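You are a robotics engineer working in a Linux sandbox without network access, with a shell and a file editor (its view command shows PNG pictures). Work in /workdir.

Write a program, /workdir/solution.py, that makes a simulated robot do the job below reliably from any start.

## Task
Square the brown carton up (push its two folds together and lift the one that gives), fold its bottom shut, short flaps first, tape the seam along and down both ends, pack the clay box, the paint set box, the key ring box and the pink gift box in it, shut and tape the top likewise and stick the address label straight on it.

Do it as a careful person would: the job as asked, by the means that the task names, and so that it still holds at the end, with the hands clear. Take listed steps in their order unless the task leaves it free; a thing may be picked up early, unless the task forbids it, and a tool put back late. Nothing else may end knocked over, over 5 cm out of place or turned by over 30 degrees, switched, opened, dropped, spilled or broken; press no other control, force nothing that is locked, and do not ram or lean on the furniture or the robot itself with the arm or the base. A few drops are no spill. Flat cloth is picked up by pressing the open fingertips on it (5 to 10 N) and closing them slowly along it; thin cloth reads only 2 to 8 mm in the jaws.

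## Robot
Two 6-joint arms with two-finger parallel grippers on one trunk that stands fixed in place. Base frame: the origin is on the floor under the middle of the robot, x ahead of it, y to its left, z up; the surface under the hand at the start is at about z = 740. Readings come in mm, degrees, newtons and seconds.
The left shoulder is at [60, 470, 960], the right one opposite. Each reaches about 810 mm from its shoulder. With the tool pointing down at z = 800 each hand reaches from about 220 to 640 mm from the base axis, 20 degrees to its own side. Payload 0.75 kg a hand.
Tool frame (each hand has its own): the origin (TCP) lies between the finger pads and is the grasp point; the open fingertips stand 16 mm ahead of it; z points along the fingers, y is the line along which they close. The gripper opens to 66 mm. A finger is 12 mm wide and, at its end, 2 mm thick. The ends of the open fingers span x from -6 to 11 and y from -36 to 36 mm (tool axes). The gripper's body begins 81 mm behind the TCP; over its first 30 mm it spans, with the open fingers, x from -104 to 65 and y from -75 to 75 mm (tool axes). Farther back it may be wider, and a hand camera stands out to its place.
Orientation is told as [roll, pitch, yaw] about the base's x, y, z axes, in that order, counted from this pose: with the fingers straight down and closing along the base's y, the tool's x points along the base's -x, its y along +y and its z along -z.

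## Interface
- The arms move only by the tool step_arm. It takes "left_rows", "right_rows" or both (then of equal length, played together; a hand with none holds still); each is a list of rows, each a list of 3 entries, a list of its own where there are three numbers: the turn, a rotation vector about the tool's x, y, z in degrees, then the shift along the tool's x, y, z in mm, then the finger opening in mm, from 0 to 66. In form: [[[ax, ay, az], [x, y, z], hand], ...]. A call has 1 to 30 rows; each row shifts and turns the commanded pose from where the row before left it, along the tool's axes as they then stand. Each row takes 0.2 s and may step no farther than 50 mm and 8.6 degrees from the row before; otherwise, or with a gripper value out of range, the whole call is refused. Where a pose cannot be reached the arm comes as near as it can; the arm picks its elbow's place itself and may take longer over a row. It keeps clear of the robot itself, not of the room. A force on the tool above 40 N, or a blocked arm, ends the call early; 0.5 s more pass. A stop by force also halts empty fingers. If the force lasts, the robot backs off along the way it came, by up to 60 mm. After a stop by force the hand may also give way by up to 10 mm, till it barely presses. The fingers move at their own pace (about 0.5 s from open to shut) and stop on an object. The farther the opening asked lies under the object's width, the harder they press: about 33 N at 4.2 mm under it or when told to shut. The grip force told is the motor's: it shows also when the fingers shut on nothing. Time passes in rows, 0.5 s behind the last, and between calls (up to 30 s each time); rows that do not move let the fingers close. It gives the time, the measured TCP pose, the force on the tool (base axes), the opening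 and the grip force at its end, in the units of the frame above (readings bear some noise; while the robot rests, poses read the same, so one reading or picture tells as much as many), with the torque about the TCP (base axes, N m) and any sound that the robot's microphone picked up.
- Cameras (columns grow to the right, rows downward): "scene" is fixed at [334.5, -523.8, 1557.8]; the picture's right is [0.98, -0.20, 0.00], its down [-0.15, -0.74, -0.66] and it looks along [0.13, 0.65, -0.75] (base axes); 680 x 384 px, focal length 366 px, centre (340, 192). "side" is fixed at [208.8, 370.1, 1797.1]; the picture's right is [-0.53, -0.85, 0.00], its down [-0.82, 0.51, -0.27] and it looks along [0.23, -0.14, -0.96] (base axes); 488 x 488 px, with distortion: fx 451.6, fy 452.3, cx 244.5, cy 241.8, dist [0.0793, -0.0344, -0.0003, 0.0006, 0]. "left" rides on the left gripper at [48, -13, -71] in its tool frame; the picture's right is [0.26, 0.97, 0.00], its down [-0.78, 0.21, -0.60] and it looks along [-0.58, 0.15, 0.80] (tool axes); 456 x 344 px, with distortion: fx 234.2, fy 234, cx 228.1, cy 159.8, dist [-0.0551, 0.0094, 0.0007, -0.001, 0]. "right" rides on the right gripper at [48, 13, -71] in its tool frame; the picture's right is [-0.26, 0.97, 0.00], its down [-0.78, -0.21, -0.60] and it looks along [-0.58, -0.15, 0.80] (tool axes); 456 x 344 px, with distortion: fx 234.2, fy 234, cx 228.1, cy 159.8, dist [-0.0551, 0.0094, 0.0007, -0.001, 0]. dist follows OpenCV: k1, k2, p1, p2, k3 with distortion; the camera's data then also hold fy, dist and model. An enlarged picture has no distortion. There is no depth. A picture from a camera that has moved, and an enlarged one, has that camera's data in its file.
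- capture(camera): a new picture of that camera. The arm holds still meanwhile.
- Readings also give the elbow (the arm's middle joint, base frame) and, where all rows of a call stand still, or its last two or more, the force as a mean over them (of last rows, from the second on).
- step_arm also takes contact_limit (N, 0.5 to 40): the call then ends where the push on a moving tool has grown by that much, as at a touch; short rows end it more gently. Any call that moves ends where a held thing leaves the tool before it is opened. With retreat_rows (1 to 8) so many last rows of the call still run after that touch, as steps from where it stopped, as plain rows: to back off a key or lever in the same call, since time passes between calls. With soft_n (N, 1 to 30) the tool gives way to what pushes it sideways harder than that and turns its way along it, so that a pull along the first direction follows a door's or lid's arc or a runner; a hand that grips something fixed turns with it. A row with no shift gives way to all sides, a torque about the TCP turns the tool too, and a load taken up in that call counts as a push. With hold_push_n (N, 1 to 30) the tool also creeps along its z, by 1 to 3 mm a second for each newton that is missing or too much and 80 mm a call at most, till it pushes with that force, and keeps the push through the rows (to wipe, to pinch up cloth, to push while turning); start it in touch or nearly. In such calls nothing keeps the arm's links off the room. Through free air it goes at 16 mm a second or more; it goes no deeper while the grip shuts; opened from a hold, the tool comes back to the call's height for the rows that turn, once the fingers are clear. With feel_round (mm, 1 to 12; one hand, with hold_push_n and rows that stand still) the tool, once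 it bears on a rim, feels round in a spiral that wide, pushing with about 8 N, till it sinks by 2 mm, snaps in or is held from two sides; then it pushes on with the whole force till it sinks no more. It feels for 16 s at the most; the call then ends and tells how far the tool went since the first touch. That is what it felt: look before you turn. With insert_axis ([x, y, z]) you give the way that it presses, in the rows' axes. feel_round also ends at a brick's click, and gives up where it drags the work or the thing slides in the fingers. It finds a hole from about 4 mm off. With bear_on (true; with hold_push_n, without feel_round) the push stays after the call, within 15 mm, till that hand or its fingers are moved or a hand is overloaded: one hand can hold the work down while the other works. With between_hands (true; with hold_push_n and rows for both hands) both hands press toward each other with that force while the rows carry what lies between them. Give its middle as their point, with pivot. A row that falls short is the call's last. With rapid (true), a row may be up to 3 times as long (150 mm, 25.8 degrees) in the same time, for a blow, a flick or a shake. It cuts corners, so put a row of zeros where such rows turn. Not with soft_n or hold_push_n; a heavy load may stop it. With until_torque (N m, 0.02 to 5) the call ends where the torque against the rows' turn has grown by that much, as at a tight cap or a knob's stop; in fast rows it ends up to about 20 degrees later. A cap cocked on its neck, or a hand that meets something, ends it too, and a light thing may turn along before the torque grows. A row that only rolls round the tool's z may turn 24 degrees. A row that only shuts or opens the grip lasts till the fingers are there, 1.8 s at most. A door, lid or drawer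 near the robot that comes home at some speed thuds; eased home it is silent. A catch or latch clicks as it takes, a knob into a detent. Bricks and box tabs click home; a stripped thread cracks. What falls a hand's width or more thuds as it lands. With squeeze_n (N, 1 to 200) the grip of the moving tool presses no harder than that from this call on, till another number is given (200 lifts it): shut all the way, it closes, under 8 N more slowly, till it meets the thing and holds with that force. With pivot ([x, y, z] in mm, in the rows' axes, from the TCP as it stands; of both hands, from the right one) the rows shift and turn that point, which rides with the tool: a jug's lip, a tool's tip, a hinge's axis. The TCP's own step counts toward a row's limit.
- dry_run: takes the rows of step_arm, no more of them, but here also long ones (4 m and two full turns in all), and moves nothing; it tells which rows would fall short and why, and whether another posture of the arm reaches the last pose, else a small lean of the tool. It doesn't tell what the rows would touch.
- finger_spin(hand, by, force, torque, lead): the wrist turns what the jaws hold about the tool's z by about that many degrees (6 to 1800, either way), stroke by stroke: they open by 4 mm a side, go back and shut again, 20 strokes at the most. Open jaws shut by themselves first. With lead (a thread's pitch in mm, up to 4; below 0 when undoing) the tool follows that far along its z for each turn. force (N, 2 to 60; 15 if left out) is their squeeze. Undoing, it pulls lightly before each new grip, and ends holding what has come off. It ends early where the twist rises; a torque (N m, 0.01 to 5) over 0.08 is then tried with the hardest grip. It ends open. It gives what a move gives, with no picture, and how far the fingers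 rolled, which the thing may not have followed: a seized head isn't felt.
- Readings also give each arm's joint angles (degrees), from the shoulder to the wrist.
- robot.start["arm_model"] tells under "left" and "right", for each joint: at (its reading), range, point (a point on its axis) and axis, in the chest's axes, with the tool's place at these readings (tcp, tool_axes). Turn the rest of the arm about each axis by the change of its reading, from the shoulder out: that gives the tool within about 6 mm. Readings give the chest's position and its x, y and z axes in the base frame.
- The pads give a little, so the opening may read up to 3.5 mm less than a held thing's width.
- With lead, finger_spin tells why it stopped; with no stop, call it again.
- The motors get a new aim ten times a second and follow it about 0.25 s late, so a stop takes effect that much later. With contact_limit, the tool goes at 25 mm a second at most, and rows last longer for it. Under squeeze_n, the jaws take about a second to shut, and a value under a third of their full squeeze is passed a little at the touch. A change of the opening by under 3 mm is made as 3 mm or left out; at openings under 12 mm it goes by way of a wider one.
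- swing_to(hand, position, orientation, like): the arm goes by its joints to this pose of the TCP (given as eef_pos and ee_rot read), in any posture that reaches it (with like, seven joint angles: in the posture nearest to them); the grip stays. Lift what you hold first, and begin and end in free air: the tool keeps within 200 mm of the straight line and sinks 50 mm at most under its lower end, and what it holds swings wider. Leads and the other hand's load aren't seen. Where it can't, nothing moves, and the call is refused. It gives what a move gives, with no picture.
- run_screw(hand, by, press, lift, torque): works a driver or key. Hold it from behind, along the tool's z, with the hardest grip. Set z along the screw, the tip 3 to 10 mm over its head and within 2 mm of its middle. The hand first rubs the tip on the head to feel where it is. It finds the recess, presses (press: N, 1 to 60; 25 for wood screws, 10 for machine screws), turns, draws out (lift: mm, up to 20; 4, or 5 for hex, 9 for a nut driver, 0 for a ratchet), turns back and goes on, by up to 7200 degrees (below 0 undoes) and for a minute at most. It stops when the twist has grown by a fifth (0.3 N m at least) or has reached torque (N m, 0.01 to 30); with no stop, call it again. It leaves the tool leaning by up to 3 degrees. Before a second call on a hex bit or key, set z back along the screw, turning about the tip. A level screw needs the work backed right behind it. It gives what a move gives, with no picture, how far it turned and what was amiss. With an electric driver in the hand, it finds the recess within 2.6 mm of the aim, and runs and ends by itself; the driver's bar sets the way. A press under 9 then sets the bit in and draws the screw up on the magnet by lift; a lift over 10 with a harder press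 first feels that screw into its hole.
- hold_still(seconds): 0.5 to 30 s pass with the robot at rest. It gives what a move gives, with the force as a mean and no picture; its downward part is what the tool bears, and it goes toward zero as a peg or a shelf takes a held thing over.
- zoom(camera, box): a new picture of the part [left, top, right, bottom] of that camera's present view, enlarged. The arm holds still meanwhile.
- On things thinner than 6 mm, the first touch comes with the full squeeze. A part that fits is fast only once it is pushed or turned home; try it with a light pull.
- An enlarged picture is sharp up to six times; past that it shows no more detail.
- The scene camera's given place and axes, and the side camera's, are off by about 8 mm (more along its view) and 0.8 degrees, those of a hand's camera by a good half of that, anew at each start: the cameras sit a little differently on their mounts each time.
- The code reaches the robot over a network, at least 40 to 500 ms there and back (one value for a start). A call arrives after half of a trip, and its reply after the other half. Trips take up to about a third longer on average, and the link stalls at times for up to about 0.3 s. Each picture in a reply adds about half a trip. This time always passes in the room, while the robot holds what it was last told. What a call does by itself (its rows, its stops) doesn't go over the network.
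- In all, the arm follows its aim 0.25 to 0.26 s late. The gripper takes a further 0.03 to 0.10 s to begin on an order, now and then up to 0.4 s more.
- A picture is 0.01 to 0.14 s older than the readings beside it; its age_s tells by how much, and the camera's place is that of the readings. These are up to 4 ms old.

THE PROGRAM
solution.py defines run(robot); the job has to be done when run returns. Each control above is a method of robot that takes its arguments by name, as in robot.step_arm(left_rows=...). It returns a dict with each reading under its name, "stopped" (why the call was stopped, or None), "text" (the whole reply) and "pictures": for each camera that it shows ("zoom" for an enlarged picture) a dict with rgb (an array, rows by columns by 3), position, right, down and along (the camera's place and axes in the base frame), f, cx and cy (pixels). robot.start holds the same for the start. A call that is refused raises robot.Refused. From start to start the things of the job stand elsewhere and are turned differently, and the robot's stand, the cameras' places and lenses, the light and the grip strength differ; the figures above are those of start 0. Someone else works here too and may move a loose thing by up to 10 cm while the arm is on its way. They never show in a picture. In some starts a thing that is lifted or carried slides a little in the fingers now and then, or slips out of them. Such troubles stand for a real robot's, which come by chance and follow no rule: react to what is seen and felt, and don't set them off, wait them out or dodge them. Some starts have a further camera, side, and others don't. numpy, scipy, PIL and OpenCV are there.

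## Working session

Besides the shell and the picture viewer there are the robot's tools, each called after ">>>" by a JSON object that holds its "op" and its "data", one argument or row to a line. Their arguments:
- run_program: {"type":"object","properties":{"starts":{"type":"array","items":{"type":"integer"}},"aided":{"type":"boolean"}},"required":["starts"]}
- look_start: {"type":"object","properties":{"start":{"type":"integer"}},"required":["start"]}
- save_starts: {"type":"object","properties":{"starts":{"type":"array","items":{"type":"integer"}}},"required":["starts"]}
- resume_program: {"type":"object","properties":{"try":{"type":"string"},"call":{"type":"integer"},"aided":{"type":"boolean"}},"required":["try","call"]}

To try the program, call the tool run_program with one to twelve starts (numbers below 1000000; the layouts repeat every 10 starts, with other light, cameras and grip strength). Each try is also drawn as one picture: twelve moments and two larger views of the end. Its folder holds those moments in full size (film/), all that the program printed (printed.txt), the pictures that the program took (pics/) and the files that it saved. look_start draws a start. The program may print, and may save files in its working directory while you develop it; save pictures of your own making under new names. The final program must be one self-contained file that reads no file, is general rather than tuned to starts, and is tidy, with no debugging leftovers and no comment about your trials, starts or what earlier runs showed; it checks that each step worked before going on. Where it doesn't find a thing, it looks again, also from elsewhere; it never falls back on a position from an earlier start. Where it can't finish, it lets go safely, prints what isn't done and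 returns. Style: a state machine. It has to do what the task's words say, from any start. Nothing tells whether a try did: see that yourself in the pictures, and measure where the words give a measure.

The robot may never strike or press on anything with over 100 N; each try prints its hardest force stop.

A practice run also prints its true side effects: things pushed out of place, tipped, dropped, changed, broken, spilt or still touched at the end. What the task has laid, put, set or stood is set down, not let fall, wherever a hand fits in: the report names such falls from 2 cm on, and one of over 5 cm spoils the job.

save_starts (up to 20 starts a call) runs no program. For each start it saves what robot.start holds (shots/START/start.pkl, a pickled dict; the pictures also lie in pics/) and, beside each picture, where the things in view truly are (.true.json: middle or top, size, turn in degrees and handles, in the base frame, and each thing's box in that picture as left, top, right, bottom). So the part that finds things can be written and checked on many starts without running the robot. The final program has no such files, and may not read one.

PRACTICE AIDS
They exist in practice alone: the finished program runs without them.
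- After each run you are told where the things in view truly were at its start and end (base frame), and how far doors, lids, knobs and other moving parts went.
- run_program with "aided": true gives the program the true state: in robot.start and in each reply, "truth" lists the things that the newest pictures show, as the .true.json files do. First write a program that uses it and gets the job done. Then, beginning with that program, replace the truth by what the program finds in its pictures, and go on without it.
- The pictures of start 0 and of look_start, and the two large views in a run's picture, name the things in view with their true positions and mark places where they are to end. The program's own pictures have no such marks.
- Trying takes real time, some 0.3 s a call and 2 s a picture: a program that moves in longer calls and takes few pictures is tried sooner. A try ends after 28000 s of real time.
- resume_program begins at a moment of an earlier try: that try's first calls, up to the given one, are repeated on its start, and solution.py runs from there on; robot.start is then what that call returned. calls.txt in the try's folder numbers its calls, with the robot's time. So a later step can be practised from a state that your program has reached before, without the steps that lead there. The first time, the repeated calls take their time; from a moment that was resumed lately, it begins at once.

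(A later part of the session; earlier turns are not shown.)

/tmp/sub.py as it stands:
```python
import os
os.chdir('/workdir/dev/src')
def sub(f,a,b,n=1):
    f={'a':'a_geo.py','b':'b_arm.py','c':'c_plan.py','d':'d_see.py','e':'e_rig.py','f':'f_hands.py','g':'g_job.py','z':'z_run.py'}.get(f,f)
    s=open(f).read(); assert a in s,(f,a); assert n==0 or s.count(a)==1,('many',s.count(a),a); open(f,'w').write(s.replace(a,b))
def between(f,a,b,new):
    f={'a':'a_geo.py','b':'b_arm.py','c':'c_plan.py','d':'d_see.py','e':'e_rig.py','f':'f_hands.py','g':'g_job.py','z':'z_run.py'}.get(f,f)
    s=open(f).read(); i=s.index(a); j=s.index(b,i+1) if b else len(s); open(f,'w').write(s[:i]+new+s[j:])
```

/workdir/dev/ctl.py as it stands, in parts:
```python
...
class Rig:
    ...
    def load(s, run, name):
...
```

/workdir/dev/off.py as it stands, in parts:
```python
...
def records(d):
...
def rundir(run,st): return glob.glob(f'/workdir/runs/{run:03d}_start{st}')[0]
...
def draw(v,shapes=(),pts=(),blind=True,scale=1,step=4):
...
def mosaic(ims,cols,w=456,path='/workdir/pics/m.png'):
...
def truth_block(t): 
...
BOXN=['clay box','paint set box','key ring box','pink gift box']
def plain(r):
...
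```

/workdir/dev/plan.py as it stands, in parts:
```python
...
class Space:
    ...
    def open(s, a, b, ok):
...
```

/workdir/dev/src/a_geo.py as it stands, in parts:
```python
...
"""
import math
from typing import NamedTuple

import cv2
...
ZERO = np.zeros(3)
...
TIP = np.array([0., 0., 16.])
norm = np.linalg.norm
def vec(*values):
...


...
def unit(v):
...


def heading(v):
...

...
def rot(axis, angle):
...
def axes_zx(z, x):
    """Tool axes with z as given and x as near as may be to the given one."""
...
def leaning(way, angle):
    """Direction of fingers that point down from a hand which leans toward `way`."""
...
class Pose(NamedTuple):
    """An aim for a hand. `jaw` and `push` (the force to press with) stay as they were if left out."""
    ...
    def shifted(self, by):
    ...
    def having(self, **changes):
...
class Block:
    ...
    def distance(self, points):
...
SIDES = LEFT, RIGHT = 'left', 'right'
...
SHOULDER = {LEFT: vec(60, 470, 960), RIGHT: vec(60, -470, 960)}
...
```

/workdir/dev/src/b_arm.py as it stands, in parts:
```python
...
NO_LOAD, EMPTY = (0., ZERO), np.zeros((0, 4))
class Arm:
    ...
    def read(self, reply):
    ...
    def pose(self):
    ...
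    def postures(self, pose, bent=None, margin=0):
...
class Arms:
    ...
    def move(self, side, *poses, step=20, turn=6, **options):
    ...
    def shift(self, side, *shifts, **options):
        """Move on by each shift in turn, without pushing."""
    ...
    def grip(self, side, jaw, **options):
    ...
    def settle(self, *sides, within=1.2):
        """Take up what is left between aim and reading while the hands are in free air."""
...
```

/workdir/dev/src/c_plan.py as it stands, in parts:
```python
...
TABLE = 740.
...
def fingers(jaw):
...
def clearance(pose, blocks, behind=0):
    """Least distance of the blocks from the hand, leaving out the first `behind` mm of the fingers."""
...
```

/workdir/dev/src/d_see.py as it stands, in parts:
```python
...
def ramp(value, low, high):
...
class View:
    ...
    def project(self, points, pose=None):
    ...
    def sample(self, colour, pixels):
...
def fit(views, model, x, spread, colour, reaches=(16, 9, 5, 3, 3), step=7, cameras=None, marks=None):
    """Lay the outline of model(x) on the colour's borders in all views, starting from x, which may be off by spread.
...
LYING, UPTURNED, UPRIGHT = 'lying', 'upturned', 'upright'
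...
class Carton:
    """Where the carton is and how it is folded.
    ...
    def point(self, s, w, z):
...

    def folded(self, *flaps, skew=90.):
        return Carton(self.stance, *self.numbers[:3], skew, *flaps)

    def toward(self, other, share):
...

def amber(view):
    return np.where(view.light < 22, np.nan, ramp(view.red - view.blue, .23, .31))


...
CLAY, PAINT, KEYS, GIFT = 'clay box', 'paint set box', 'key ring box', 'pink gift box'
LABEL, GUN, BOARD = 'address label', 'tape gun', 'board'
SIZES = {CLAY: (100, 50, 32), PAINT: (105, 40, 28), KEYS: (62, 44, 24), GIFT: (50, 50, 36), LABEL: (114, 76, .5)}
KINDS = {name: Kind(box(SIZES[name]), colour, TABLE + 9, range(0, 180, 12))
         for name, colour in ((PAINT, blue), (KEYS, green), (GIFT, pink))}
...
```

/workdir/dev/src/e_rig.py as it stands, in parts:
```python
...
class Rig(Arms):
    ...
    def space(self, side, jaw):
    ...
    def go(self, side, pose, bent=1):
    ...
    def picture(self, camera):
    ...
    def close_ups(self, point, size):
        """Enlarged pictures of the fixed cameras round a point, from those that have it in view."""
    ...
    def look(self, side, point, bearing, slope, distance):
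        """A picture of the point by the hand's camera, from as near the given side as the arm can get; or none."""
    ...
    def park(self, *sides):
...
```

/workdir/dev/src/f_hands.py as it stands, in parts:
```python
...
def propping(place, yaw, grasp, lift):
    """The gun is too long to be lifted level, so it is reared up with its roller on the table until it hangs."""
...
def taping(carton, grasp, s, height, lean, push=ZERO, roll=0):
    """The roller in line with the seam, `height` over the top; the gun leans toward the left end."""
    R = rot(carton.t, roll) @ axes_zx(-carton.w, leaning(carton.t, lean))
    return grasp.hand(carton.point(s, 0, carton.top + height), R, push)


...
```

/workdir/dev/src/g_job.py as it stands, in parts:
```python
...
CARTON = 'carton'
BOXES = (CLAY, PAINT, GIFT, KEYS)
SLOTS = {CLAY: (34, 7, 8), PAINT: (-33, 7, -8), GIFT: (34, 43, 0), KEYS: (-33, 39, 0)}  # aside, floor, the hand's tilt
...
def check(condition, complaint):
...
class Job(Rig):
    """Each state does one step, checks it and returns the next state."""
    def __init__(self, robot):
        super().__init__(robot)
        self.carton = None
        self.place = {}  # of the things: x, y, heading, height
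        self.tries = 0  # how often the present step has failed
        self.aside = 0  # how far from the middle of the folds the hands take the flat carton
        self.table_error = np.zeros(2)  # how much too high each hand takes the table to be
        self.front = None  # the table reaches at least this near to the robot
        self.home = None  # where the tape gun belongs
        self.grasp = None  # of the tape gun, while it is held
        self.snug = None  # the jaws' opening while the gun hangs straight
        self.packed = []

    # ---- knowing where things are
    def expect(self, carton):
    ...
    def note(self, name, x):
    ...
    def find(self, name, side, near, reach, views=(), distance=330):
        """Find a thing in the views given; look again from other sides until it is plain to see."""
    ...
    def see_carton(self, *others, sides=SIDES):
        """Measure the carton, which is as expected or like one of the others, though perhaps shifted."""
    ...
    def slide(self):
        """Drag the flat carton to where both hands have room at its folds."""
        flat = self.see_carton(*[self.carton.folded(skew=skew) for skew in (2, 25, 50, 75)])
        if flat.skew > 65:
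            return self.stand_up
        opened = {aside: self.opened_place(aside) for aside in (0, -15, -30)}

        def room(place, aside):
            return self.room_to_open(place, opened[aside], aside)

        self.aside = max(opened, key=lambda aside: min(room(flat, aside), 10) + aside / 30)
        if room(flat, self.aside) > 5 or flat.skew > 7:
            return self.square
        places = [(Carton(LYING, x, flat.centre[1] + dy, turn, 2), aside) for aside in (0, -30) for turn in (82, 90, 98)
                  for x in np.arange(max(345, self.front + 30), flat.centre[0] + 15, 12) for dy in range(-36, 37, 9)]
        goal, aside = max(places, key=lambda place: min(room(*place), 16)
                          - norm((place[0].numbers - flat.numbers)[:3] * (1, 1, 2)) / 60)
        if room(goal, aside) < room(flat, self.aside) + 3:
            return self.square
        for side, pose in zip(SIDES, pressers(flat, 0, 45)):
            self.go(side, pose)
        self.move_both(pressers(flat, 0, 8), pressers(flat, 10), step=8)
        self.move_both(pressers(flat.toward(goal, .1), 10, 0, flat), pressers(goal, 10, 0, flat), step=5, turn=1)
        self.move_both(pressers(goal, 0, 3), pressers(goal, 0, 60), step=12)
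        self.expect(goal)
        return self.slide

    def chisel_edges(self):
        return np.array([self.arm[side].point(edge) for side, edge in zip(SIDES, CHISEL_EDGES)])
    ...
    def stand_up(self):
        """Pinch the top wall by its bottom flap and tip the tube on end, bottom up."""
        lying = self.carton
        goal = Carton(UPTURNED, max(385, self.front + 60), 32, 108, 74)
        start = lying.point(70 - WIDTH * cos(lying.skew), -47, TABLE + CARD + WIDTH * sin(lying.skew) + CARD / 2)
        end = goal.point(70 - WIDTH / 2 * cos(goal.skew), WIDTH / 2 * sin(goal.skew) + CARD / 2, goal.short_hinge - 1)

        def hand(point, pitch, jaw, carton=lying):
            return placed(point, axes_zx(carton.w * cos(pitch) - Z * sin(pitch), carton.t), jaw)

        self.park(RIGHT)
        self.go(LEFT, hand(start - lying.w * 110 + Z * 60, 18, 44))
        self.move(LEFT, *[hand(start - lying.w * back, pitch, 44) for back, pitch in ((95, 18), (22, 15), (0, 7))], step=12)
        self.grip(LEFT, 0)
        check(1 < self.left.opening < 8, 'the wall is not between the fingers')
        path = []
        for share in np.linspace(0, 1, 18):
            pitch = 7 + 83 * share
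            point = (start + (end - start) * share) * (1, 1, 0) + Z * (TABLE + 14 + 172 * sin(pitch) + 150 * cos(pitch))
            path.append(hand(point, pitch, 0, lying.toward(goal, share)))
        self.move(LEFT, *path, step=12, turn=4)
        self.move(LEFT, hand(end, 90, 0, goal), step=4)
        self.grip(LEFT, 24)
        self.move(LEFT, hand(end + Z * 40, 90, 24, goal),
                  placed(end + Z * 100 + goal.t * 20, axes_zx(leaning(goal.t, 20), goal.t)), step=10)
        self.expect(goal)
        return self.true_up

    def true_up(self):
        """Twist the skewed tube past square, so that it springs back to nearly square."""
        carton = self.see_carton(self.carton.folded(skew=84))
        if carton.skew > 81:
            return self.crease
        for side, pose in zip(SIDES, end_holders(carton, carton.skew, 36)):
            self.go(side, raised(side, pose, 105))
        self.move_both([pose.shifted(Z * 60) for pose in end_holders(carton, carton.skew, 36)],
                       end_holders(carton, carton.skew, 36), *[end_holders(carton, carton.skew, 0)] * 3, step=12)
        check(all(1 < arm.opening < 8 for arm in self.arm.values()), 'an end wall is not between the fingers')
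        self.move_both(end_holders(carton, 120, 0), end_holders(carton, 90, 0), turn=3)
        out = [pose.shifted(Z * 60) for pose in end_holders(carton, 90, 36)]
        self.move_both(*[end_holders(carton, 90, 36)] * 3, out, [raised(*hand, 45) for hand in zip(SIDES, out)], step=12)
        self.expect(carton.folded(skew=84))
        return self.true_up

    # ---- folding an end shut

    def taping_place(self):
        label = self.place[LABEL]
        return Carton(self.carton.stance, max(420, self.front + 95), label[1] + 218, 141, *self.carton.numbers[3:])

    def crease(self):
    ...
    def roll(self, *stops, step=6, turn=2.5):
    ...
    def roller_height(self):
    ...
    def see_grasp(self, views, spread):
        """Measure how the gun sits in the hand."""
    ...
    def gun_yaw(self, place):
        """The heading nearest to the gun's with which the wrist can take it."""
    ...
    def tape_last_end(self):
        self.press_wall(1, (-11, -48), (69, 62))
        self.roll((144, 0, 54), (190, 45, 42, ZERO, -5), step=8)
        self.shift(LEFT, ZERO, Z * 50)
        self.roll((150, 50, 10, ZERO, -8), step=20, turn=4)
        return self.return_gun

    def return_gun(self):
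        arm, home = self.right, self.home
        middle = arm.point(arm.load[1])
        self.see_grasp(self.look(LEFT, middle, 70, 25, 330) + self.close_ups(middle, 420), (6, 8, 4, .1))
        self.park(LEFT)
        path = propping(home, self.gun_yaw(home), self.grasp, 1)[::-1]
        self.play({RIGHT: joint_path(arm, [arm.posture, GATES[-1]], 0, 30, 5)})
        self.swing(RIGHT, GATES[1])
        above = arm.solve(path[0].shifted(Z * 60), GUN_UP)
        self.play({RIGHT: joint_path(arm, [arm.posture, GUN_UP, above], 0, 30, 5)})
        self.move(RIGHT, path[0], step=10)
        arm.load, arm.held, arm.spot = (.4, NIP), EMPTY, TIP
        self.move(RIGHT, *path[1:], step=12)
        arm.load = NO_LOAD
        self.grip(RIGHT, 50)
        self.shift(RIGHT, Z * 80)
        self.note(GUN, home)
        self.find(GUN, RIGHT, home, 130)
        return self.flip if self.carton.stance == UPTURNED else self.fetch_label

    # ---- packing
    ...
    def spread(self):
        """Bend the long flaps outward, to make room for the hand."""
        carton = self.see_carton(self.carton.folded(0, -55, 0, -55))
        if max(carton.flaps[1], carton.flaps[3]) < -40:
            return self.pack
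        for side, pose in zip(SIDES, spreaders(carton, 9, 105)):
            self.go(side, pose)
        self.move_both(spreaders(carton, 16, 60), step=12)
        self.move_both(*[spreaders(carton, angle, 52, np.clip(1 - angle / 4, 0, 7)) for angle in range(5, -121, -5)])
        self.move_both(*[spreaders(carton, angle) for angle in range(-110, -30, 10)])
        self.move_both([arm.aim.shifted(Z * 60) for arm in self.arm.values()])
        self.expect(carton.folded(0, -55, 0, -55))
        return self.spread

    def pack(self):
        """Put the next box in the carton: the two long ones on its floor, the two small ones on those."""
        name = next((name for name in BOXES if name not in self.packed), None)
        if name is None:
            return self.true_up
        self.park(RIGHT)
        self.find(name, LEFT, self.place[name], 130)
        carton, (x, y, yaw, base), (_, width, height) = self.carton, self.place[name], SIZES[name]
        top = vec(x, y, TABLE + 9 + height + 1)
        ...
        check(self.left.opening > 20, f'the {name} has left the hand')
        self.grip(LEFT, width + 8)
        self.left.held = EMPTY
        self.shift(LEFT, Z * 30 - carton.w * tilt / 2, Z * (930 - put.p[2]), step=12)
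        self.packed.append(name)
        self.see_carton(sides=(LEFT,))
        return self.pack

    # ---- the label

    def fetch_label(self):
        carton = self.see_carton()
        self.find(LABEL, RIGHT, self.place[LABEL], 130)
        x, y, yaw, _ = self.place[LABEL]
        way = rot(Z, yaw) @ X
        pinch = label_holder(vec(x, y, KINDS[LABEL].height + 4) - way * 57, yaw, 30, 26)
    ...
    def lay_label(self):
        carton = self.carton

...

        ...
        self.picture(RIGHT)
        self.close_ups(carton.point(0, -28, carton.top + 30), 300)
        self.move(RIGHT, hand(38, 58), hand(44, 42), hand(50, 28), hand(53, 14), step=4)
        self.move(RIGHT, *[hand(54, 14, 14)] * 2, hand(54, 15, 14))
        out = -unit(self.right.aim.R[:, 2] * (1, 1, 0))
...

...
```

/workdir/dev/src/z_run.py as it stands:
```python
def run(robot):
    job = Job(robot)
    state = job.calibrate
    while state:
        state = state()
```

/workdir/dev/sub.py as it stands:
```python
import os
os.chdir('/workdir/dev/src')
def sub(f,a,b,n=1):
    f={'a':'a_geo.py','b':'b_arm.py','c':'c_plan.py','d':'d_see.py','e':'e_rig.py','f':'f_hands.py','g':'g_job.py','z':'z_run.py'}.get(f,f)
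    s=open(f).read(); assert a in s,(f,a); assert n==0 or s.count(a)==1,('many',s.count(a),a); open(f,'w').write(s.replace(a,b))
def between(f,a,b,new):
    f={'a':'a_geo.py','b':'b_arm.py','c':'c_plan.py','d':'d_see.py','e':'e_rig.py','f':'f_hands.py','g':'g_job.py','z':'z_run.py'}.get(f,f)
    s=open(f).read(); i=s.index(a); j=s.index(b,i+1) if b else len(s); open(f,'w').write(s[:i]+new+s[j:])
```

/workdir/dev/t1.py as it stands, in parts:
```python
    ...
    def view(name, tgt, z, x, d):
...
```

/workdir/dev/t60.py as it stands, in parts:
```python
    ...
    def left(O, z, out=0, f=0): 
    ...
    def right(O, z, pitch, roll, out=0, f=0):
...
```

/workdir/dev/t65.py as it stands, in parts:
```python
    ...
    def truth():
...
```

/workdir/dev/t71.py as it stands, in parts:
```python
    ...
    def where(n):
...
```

View /workdir/pics/m.png

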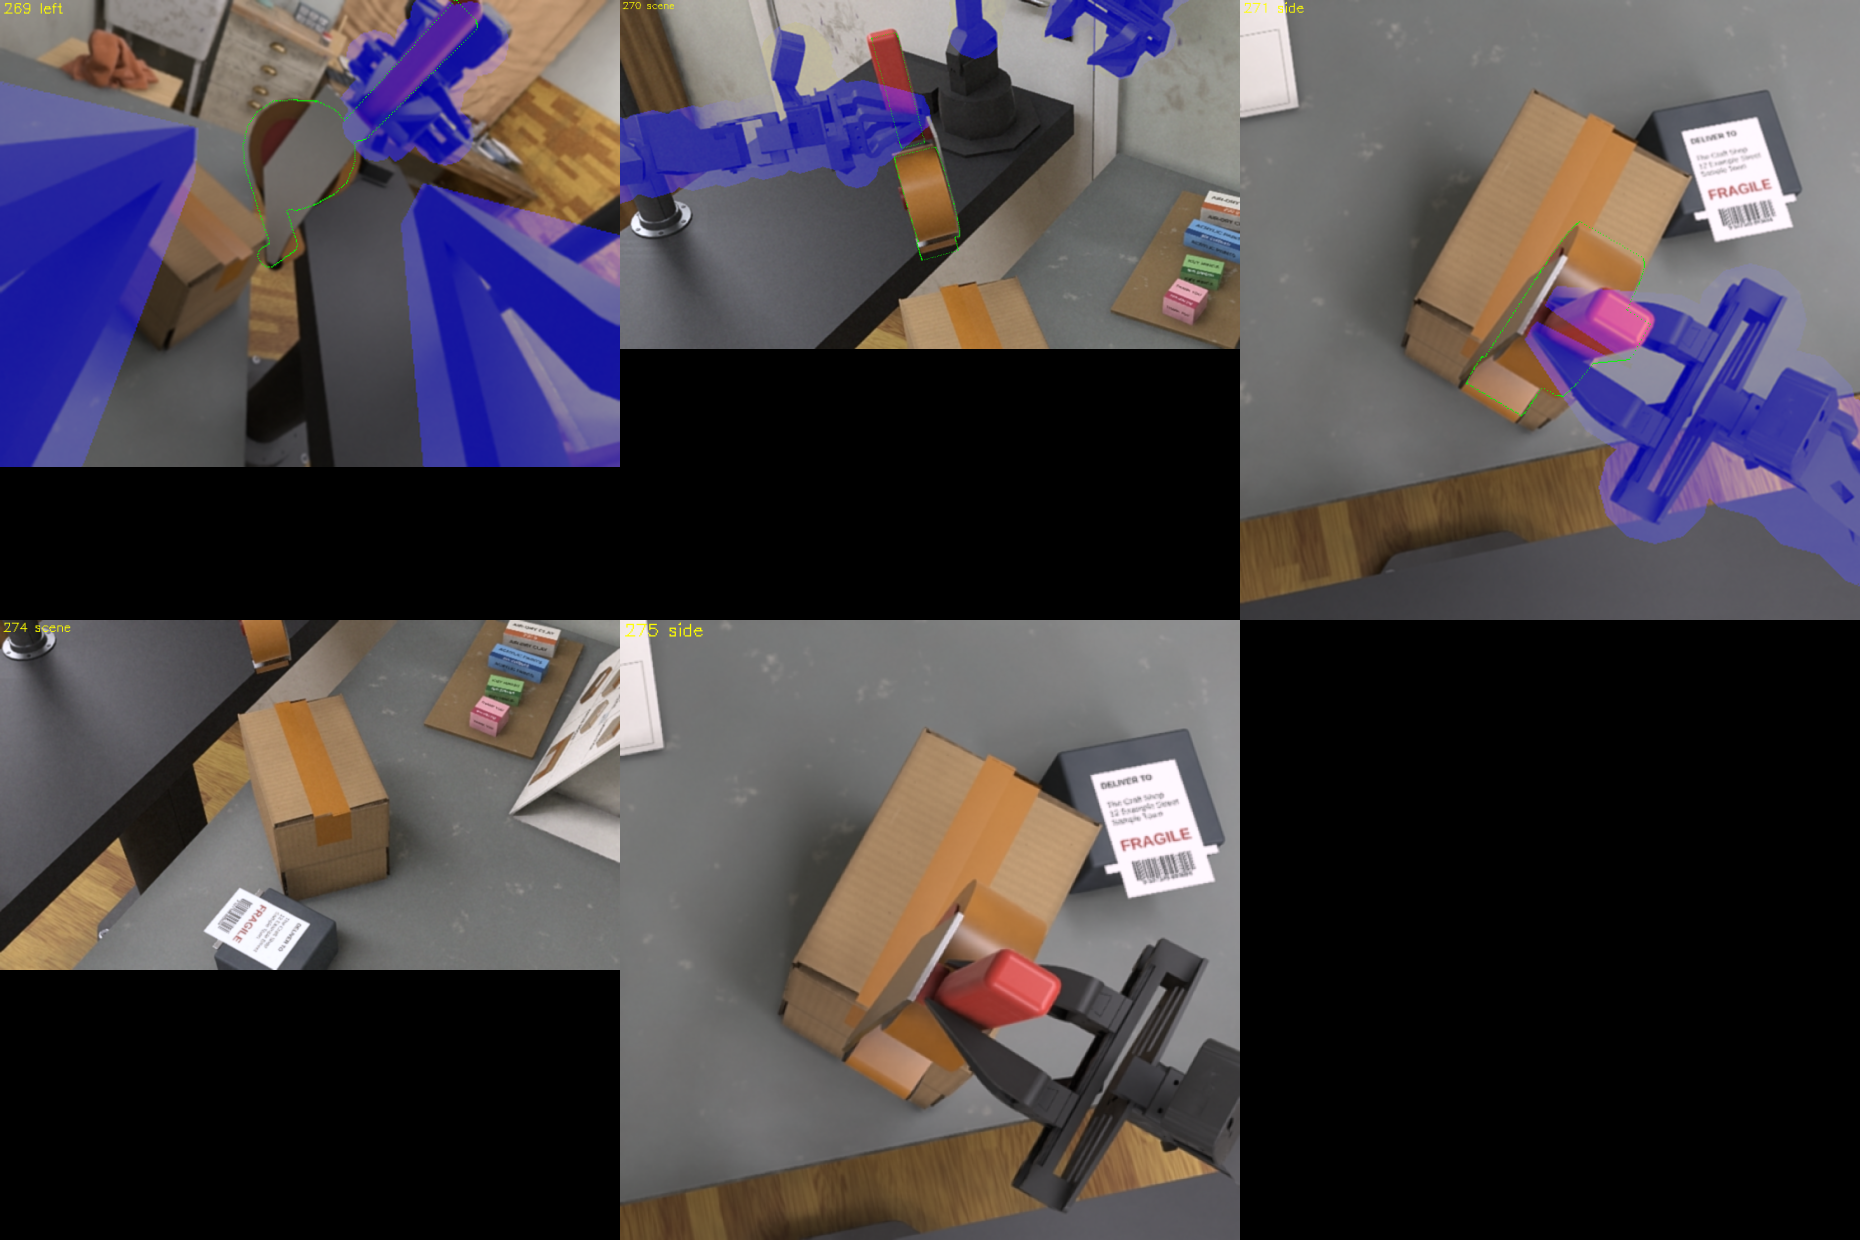

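```bash
cd /workdir/dev; for s in 20 22 25; do echo == $s; sed -n '/STATE pack/,$p' ../runs/095_start$s/log.txt | cut -c1-190 | tail -32; done
```

```text
== 20
315   L1657 l e[ 1.3 -2.8 13.5] o49.6 F[-2  2 15] q[79 50]
316   L1659 l e[-1.1 -0.1  1.3] o57.6 F[0 0 4] q[80 49]
317   L1661 l e[-0.   2.9 -2.5] o57.6 F[ 0  0 -4] q[67 74]
321    fit 3 [383.7  39.9 138.2  92.5   1.3 -58.9   1.2 -60.9] doubt [0.3 0.3 0.1 0.3] share 0.74 348
321    truth C[331.0, -19.0, 792.0] y138.0 t90 Btf=-57 ftf=-60 rw=87 Bw=92 rbf=103
321 STATE pack t 649.1
324    fit 1 [529.8 467.2   1.7 748.5] doubt [0.7 0.3 0.6 2.2] share 0.95 56
324    note paint set box [529.8 467.2   1.7 748.5] [530.0, 464.0, 763.0] 2.0
326   L1643 l e[-1.   2.  -0.2] o65.6 F[2 0 4] q[102  38]
328   L1645 l e[-2.9  0.9 -0.6] o65.6 F[-2 -1  4] q[102  34]
329   L1646 l e[-1.1  0.8 -1.1] o65.6 F[-8  1  3] q[102  34]
330   L1646 l e[ 0.7  0.1 -0.5] o65.6 F[-8  0  3] q[102  34]
331   L1647 l e[ 1.5  0.2 -0.1] o39.2 F[-9  1  2] q[102  34]
332   L1650 l e[-0.1 -2.4 -2. ] o39.2 F[ 1  0 -8] q[100  43]
334   L1656 l e[-1.8 -1.   1.5] o39.2 F[ 1 -2  2] q[80 47]
335   L1657 l e[ 1.4 -3.3 11.1] o39.2 F[-1  3 14] q[80 44]
336   L1659 l e[ 0.  -2.7  4.3] o48.0 F[ 1 -2  5] q[80 43]
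337   L1661 l e[-2.2  0.1 -1.3] o48.0 F[ 1 -1 -5] q[68 69]
341    fit 3 [383.2  39.7 138.5  92.5   1.3 -58.5   1.3 -61.2] doubt [0.3 0.3 0.1 0.3] share 0.74 356
341    truth C[331.0, -20.0, 792.0] y138.0 t90 Btf=-57 ftf=-60 rw=87 Bw=92 rbf=99
341 STATE pack t 684.5
344    fit 1 [547.  306.9  91.1 748.4] doubt [0.6 0.6 1.5 2.5] share 0.85 44
346    fit 2 [547.3 307.    1.6 747.5] doubt [0.5 0.4 1.1 1. ] share 0.86 95
346    note pink gift box [547.3 307.    1.6 747.5] [545.0, 305.0, 767.0] -1.0
348   L1643 l e[ 0.8 -1.   2.8] o66.0 F[3 0 3] q[87 46]
350   L1645 l e[ 0.7 -0.9  3.5] o66.0 F[ 2 -1  4] q[88 43]
351   L1646 l e[-1.3 -0.9 -0.2] o66.0 F[-8  3  2] q[88 43]
352   L1646 l e[ 0.2 -0.3 -1.1] o66.0 F[-12   4   3] q[88 43]
353   L1647 l e[-0.2 -0.  -0.5] o0.0 F[-9  3  4] q[88 44]
353 FAILED pack Trouble('the pink gift box is not between the fingers') 
354 END C[331.0, -20.0, 792.0] y138.0 t90 clay box[403.0, 61.0, 772.0] y-42.0 t5 paint set[358.0, 12.0, 770.0] y-42.0 t5 key ring [538.0, 385.0, 761.0] y12.0 t0 pink gift[483.0, 291.0, 767.0
355 END C[331.0, -20.0, 792.0] y138.0 t90 clay box[403.0, 61.0, 772.0] y-42.0 t5 paint set[358.0, 12.0, 770.0] y-42.0 t5 key ring [538.0, 385.0, 761.0] y12.0 t0 pink gift[483.0, 291.0, 767.0
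== 22
278 STATE pack t 550.7
281    fit 1 [451.6 290.8  -5.1 750.2] doubt [0.4 0.3 0.5 1.8] share 1.00 120
281    note clay box [451.6 290.8  -5.1 750.2] [449.0, 291.0, 765.0] 175.0
283   L1643 l e[0.1 2.3 2.3] o65.8 F[2 0 4] q[110  36]
285   L1645 l e[-0.3  2.3  1.8] o65.8 F[2 0 4] q[110  32]
286   L1646 l e[-1.3  2.8 -1.7] o65.8 F[-8  4  2] q[110  32]
287   L1646 l e[ 0.3  0.6 -0.6] o65.8 F[-7  4  1] q[110  32]
288   L1647 l e[ 0.8 -0.8 -0.4] o49.6 F[-4  2  2] q[110  32]
289 !! step_arm Stopped stopped in row 3 (left hand): the held thing left the tool; the commanded pose is now the measured one [('l', array([452.6, 290.5, 841.6])), ('r', array([ 329.3, -439
289   L1650 l e[0. 0. 0.] o0.0 F[0 0 1] q[108  41]
289 FAILED pack Stopped('stopped in row 3 (left hand): the held thing left the tool; the commanded pose is now the measured one') 
290 END C[339.0, -33.0, 792.0] y139.0 t90 clay box[447.0, 291.0, 765.0] y176.0 t0 paint set[460.0, 370.0, 763.0] y168.0 t0 key ring [471.0, 449.0, 761.0] y178.0 t0 pink gift[482.0, 528.0, 76
291 END C[339.0, -33.0, 792.0] y139.0 t90 clay box[447.0, 291.0, 765.0] y176.0 t0 paint set[460.0, 370.0, 763.0] y168.0 t0 key ring [471.0, 449.0, 761.0] y178.0 t0 pink gift[482.0, 528.0, 76
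== 25
281 STATE pack t 634.4
284    fit 1 [466.8 571.1  -0.1 746.2] doubt [0.4 0.3 0.5 1.7] share 1.00 112
284    note clay box [466.8 571.1  -0.1 746.2] [461.0, 574.0, 765.0] 0.0
286   L1643 l e[ 3.1 -2.3  0.1] o65.8 F[2 1 4] q[112  34]
288   L1645 l e[ 2.1 -2.5 -0.6] o65.8 F[ 2 -1  5] q[113  30]
289   L1646 l e[ 0.9 -0.6  0.9] o65.8 F[ 8  2 -5] q[114  29]
290   L1646 l e[-0.6 -0.2 -1.3] o65.8 F[-7 -2  2] q[113  30]
291   L1646 l e[0.1 0.8 0.3] o65.8 F[ 6  2 -6] q[113  30]
292   L1647 l e[-0.6  1.2  0.6] o49.6 F[6 2 0] q[114  29]
293   L1650 l e[-1.6  0.6 -3.4] o49.6 F[  1   0 -10] q[112  39]
295   L1656 l e[ 0.4 -0.2  0.8] o49.6 F[ 0 -1  1] q[74 54]
296   L1657 l e[ 1.7 -2.5  9.7] o49.6 F[-3  3 10] q[74 52]
297   L1659 l e[ 1.5 -3.9  8.5] o57.6 F[ 3 -4  0] q[74 51]
298   L1661 l e[ 3.8  1.5 -0.6] o57.6 F[ 2 -2 -6] q[60 76]
302    fit 3 [400.5  35.  138.4  92.2   1.9 -58.5   1.5 -63. ] doubt [0.2 0.2 0.1 0.3] share 0.70 378
302    truth C[350.0, -23.0, 792.0] y139.0 t90 Btf=-57 ftf=-62 rw=87 Bw=92 rbf=97
302 STATE pack t 676.1
305    fit 1 [462.9 492.  172.7 749.2] doubt [0.6 0.4 0.7 2.1] share 0.94 58
305    note paint set box [462.9 492.  172.7 749.2] [458.0, 494.0, 763.0] -7.0
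307   L1643 l e[-0.2  0.9  0.7] o65.6 F[2 1 4] q[117  31]
309   L1645 l e[ 4.6  1.5 12.7] o65.3 F[-12  -1  29] q[117  27]
310 !! step_arm Stopped stopped in row 1 (left hand): the force on the tool passed its limit at 40 N (the readings are from after the stop); the commanded pose is now the measured one [('l',
310   L1646 l e[0. 0. 0.] o65.5 F[ 1 -1  4] q[117  27]
310 FAILED pack Stopped('stopped in row 1 (left hand): the force on the tool passed its limit at 40 N (the readings are from after the stop); the commanded pose is now the measured one') 
311 END C[350.0, -23.0, 792.0] y139.0 t90 clay box[422.0, 58.0, 772.0] y-40.0 t2 paint set[451.0, 544.0, 763.0] y-6.0 t0 key ring [454.0, 414.0, 761.0] y3.0 t0 pink gift[451.0, 334.0, 767.0]
312 END C[350.0, -23.0, 792.0] y139.0 t90 clay box[422.0, 58.0, 772.0] y-40.0 t2 paint set[451.0, 544.0, 763.0] y-6.0 t0 key ring [454.0, 414.0, 761.0] y3.0 t0 pink gift[451.0, 334.0, 767.0]
```

```bash
cd /workdir/dev; cat > /tmp/g6.py <<'EOF'
exec(open('/workdir/dev/off.py').read())
ims=[]
for st in (20,22,25):
    d=rundir(95,st); V=[plain(r) for r in records(d) if r['state']=='pack' and r['camera']=='left']
    for v in V:
        z=v.tool[LEFT].p[2]
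        if z<850:
            print(st,v.n,v.tool[LEFT].p,{k[:5]:t['centre'] for k,t in v.truth.items() if k in BOXN})
            ims.append(draw(v,[truth_block(t) for k,t in v.truth.items() if k in BOXN],blind=False))
mosaic(ims,3,456)
EOF
python /tmp/g6.py
```

```text
20 307 [523.73 545.23 807.24] {'clay ': [522.0, 544.0, 765.0], 'paint': [530.0, 464.0, 763.0], 'key r': [538.0, 385.0, 761.0], 'pink ': [545.0, 305.0, 767.0]}
20 327 [528.87 469.14 803.79] {'clay ': [404.0, 60.0, 779.0], 'paint': [530.0, 464.0, 763.0], 'key r': [538.0, 385.0, 761.0], 'pink ': [545.0, 305.0, 767.0]}
20 349 [548.08 306.06 814.77] {'clay ': [403.0, 61.0, 772.0], 'paint': [358.0, 12.0, 770.0], 'key r': [538.0, 385.0, 761.0], 'pink ': [483.0, 291.0, 767.0]}
22 284 [451.71 293.13 810.3 ] {'clay ': [449.0, 291.0, 765.0], 'paint': [460.0, 370.0, 763.0], 'key r': [471.0, 449.0, 761.0], 'pink ': [482.0, 528.0, 767.0]}
25 287 [469.89 568.78 808.08] {'clay ': [461.0, 574.0, 765.0], 'paint': [458.0, 494.0, 763.0], 'key r': [454.0, 414.0, 761.0], 'pink ': [451.0, 334.0, 767.0]}
25 308 [462.64 492.97 804.67] {'clay ': [422.0, 58.0, 772.0], 'paint': [444.0, 543.0, 763.0], 'key r': [454.0, 414.0, 761.0], 'pink ': [451.0, 334.0, 767.0]}
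```

View /workdir/pics/m.png

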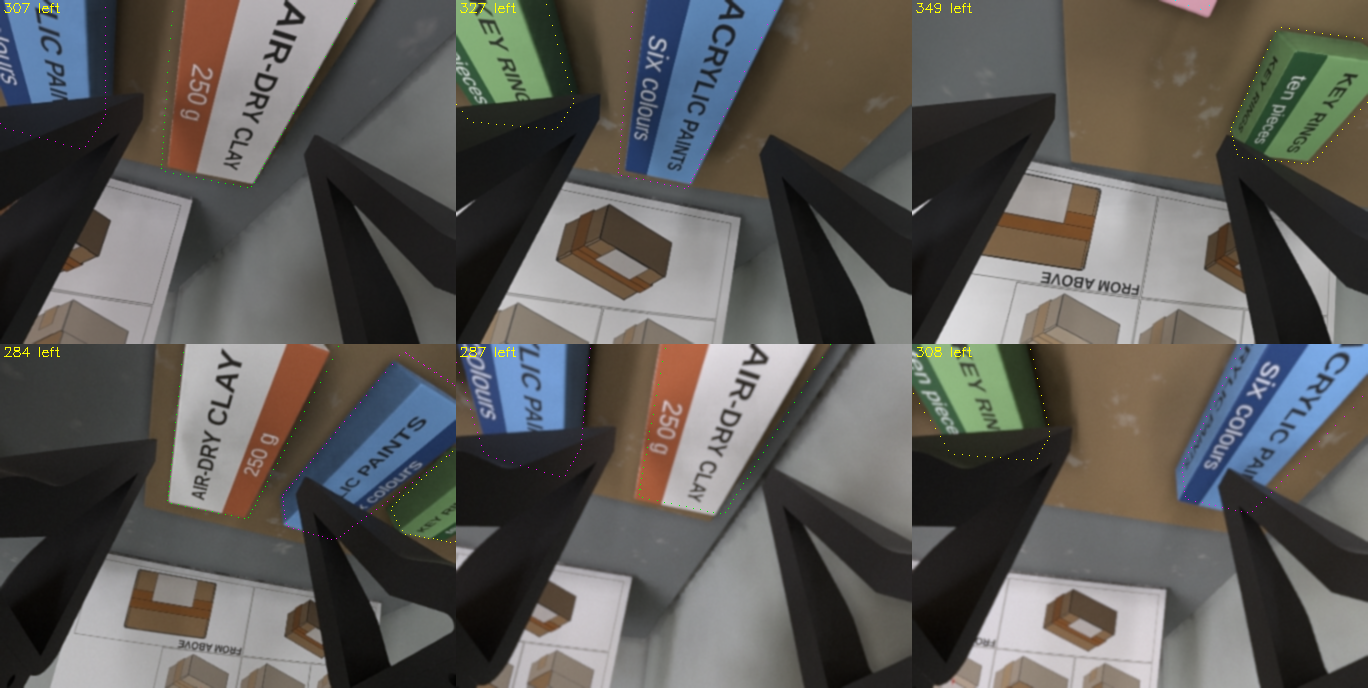

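```bash
cd /workdir/dev; python - <<'EOF'
exec(open('/workdir/dev/sub.py').read())
sub('a', "import math\n", "import math\nfrom collections import Counter\n")
sub('f', '''    R = rot(carton.t, roll) @ axes_zx(-carton.w, leaning(carton.t, lean))
''', '''    yaw = (carton.skew - 90) * ramp(abs(lean), 30, 50)
    R = rot(carton.t, roll) @ rot(Z, yaw) @ axes_zx(-carton.w, leaning(carton.t, lean))
''')
sub('f', '''    """The roller in line with the seam, `height` over the top; the gun leans toward the left end."""''',
 '''    """The roller over the seam; the gun leans toward the left end, and when it leans far it is square to the end walls."""''')
sub('d', '''    def folded(self, *flaps, skew=90.):
        return Carton(self.stance, *self.numbers[:3], skew, *flaps)
''', '''    def folded(self, *flaps, skew=None):
        return Carton(self.stance, *self.numbers[:3], skew or self.skew, *flaps)
''')
sub('d', '''def amber(view):
    return np.where(view.light < 22, np.nan, ramp(view.red - view.blue, .23, .31))
''', '''def warmth(view):
    return np.where(view.light < 22, np.nan, view.red - view.blue)


def amber(view):
    return ramp(warmth(view), .23, .31)
''')
sub('g', "BOXES = (CLAY, PAINT, GIFT, KEYS)", "BOXES = (CLAY, PAINT, KEYS, GIFT)")
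sub('g', '''        middle = arm.point(arm.load[1])
        self.see_grasp(self.look(LEFT, middle, 70, 25, 330) + self.close_ups(middle, 420), (6, 8, 4, .1))
        self.park(LEFT)
        path = propping(home, self.gun_yaw(home), self.grasp, 1)[::-1]
''', '''        path = propping(home, self.gun_yaw(home), self.grasp, 2)[::-1]
''')
sub('g', '''        self.shift(LEFT, ZERO, Z * 50)
        self.roll((150''', '''        self.shift(LEFT, ZERO, Z * 50)
        self.park(LEFT)
        self.roll((150''')
sub('g', '''        arm.load = NO_LOAD
        self.grip(RIGHT, 50)
        self.shift(RIGHT, Z * 80)
        self.note(GUN, home)
        self.find(GUN, RIGHT, home, 130)
        return self.flip if self.carton.stance == UPTURNED else self.fetch_label
''', '''        arm.load, self.grasp = NO_LOAD, None
        self.note(GUN, home)
        self.grip(RIGHT, 50)
        self.shift(RIGHT, Z * 80)
        return self.inspect_tape

    def tape_gaps(self):
        """The number of spots along the seam and down the ends that are no warmer in colour than the card beside them."""
        carton = self.see_carton(self.carton.folded(100, 45, 100, 45))
        views = self.close_ups(carton.point(0, 0, carton.top), 400)
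        for side, end in zip(SIDES, (1, -1)):
            views += self.look(side, carton.point(85 * end, 0, carton.top - 10), heading(carton.t * end - carton.w * .6), 45, 270)
        spots = [(carton.point(s, 0, carton.top), Z) for s in np.linspace(-100, 100, 12)]
        spots += [(carton.point(113.5 * end, 0, carton.top - down), carton.t * end) for end in (1, -1) for down in (14, 29, 43)]
        gaps = 0
        for spot, out in spots:
            across = spot + np.outer((-12, -7, 7, 12, -48, -40, 40, 48), carton.w)
            warm = [view.sample(warmth, view.project(across)) for view in views if unit(view.pose.p - spot) @ out > .25]
            excess = [w[:4].mean() - np.median(w[4:]) for w in warm if np.isfinite(w).all()]
            gaps += bool(excess) and max(excess) < .05
        return gaps

    def inspect_tape(self):
        self.find(GUN, RIGHT, self.home, 130)
        check(not self.tape_gaps(), 'the tape has gaps')
        self.undone.pop(0)
        return self.flip if self.carton.stance == UPTURNED else self.fetch_label
''')
between('g', "    def pack(self):", "    # ---- the label", '''    def box_grip(self, name):
        """The pose from which to take a box across its width, with the most room for the fingers."""
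        (x, y, yaw, _), (length, width, height) = self.place[name], SIZES[name]
        on_board = self.obstacles[BOARD].distance(vec(x, y, TABLE + 4)) < 0
        top = vec(x, y, TABLE + 9 * on_board + height + 1)
        others = [self.obstacles[other] for other in self.obstacles if other not in (name, BOARD)]
        homeward = unit((SHOULDER[LEFT] + Y * 100 - top) * (1, 1, 0))
        ways = [rot(Z, yaw + turn) @ X for turn in range(0, 360, 90 if length == width else 180)]
        poses = [Pose(top, axes_zx(leaning(way, 12), way), min(66, width + 16)) for way in ways]
        poses = [pose for pose in poses if self.left.postures(pose.shifted(Z * 60), 1, 6)]
        check(poses, f'the {name} is out of reach')
        return max(poses, key=lambda pose: min(clearance(pose, others), 3) + pose.R[:, 0] @ homeward)

    def take_box(self):
        if not self.unpacked:
            self.undone.pop(0)
            return self.true_up
        name = self.unpacked[0]
        self.park(RIGHT)
        self.find(name, LEFT, self.place[name], 130)
        pick = self.box_grip(name)
        self.go(LEFT, pick.shifted(Z * 70).having(jaw=66))
        self.move(LEFT, pick.shifted(Z * 34), step=10)
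        kind, found = KINDS[name], self.place[name]
        now = fit([self.picture(LEFT)], kind.at, found, (4, 4, 2, 1), kind.colour, (9, 5, 3, 3), step=3)
        if now.share < .4 or norm((now.x - found)[:2]) > 7:
            self.shift(LEFT, Z * 70)
            return self.take_box
        self.move(LEFT, pick.shifted((now.x - found)[:3] * (1, 1, 0)), step=6)
        self.settle(LEFT)
        self.grip(LEFT, 0)
        check(abs(self.left.opening - SIZES[name][1] + 1) < 5, f'the {name} is not between the fingers')
        self.left.held = np.array([(x, 0, 18, 34) for x in (-30, 0, 30)], float)
        del self.obstacles[name]
        self.shift(LEFT, Z * 60, step=10)
        return self.put_box

    def put_box(self):
        """The two long boxes go on the carton's floor, the two small ones on those; all keep clear of the short flaps."""
        name, carton = self.unpacked[0], self.carton
        (_, width, height), (aside, floor, tilt) = SIZES[name], SLOTS[name]
        put = Pose(carton.point(0, aside - .3 * tilt, TABLE + floor + height + 5 + .4 * abs(tilt)),
                   rot(carton.t, -tilt) @ axes_zx(leaning(carton.t, 12), carton.t), 0)
        self.go(LEFT, put.shifted(Z * (985 - put.p[2])))
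        self.move(LEFT, put.shifted(Z * 32))
        try:
            self.move(LEFT, put, step=5)
        except Stopped:
            check(self.left.pose.p[2] < put.p[2] + 26, f'the {name} does not go down')
        self.unpacked.pop(0)
        self.left.held = EMPTY
        self.grip(LEFT, width + 8)
        self.shift(LEFT, Z * 30 - carton.w * tilt / 2, Z * (930 - put.p[2]), step=12)
        self.see_carton(sides=(LEFT,))
        return self.take_box

''')
sub('g', "return self.pack\n        for side, pose in zip(SIDES, spreaders", "return self.take_box\n        for side, pose in zip(SIDES, spreaders")
sub('g', "        self.packed = []\n", '''        self.unpacked = list(BOXES)
        self.undone = ['square the carton up', 'shut and tape its bottom', 'pack the boxes', 'shut and tape its top',
                       'stick the label on']
''')
sub('g', '''        self.expect(goal)
        return self.true_up
''', '''        self.expect(goal)
        self.undone.pop(0)
        return self.true_up
''')
sub('g', '''        self.close_ups(carton.point(0, -28, carton.top + 30), 300)
''', '''        self.close_ups(carton.point(0, -28, carton.top + 30), 300)
        self.look(LEFT, carton.point(0, -28, carton.top + 30), 70, 60, 330)
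''')
sub('g', '''        self.park(RIGHT)
        return None
''', '''        self.park(RIGHT)
        self.undone.pop(0)
        return None

    # ---- after a mishap

    def withdraw(self, side):
        """Open a hand that carries nothing, and draw it back until it has room."""
        arm = self.arm[side]
        self.grip(side, min(66, arm.opening + 20))
        for way in [Z * 10] + [Z * 8 - arm.aim.R[:, 2] * 30] * 4 + [Z * 30] * 4:
            if self.space(side, arm.jaw).room(arm.posture) > 15:
                return
            if arm.postures(arm.aim.shifted(way), np.sign(arm.posture[4])):
                self.shift(side, way, step=8)

    def recover(self):
        """Get the hands clear, and go back to a state that begins with a look."""
        for side, name in ((RIGHT, GUN), (LEFT, self.unpacked and self.unpacked[0])):
            arm = self.arm[side]
            if len(arm.held) and arm.opening < 15:
                self.note(name, vec(*arm.pose.p[:2], *self.place[name][2:]))
                arm.load, arm.held, arm.spot, self.grasp = NO_LOAD, EMPTY, TIP, None
        if len(self.left.held):
            self.shift(LEFT, Z * max(0, 985 - self.left.aim.p[2]), step=10)
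            return self.put_box
        if self.grasp:
            if self.right.posture[4] < 0:
                s = (self.right.point(self.right.spot) - self.carton.centre) @ self.carton.t
                self.shift(RIGHT, self.carton.t * np.sign(s) * 15 * (abs(s) > 110), Z * max(0, 45 - self.roller_height()))
            self.withdraw(LEFT)
            self.park(LEFT)
            return self.return_gun
        for side in SIDES:
            self.withdraw(side)
        self.park(*SIDES)
        return self.resumption

    def let_go(self):
        """Set down what is still held, and leave the hands clear."""
        for side, arm in self.arm.items():
            with suppress(Trouble):
                if len(arm.held):
                    self.shift(side, Z * (TABLE + 20 - arm.aim.p[2]), step=5, contact_limit=12)
            with suppress(Trouble):
                self.withdraw(side)

    def run(self):
        back_to = {self.square: self.slide, self.stand_up: self.slide, self.crease: self.true_up, self.put_box: self.take_box}
        for state in (self.fetch_gun, self.tape_first_end, self.tape_seam, self.tape_last_end, self.return_gun,
                      self.inspect_tape):
            back_to[state] = self.shut
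        state, visits, failures = self.calibrate, Counter(), Counter()
        while state:
            step = state, len(self.undone), len(self.unpacked)
            visits[step] += 1
            self.tries = failures[step]
            if self.tries > 4 or visits[step] > 14:
                self.let_go()
                return print('Not done: ' + '; '.join(self.undone))
            try:
                state = state()
            except Trouble as trouble:
                print(f'{state.__name__}: {trouble}')
                failures[step] += 1
                if state != self.recover:
                    self.resumption = back_to.get(state, state)
                state = self.recover
''')
sub('a', "from collections import Counter\n", "from collections import Counter\nfrom contextlib import suppress\n")
sub('g', "        self.unpacked = list(BOXES)\n", "        self.resumption = None  # the state to go on with after a mishap\n        self.unpacked = list(BOXES)\n")
open('src/z_run.py','w').write('''

def run(robot):
    Job(robot).run()
''')
EOF
grep -n "folded(" src/g_job.py
```

```text
138:        flat = self.see_carton(*[self.carton.folded(skew=skew) for skew in (2, 25, 50, 75)])
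211:        self.expect(goal.folded(skew=74))
245:        carton = self.see_carton(self.carton.folded(skew=84))
256:        self.expect(carton.folded(skew=84))
278:        self.expect(goal.folded(100, carton.flaps[1], 100, carton.flaps[3]))
295:        self.expect(carton.folded(100, 40, 100, 90))
301:        self.expect(carton.folded(100, 90, 100, 90))
445:        carton = self.see_carton(self.carton.folded(100, 45, 100, 45))
491:        carton = self.see_carton(self.carton.folded(0, -55, 0, -55))
500:        self.expect(carton.folded(0, -55, 0, -55))Traceback (most recent call last):
  File "<stdin>", line 213, in <module>
FileNotFoundError: [Errno 2] No such file or directory: 'src/z_run.py'
```

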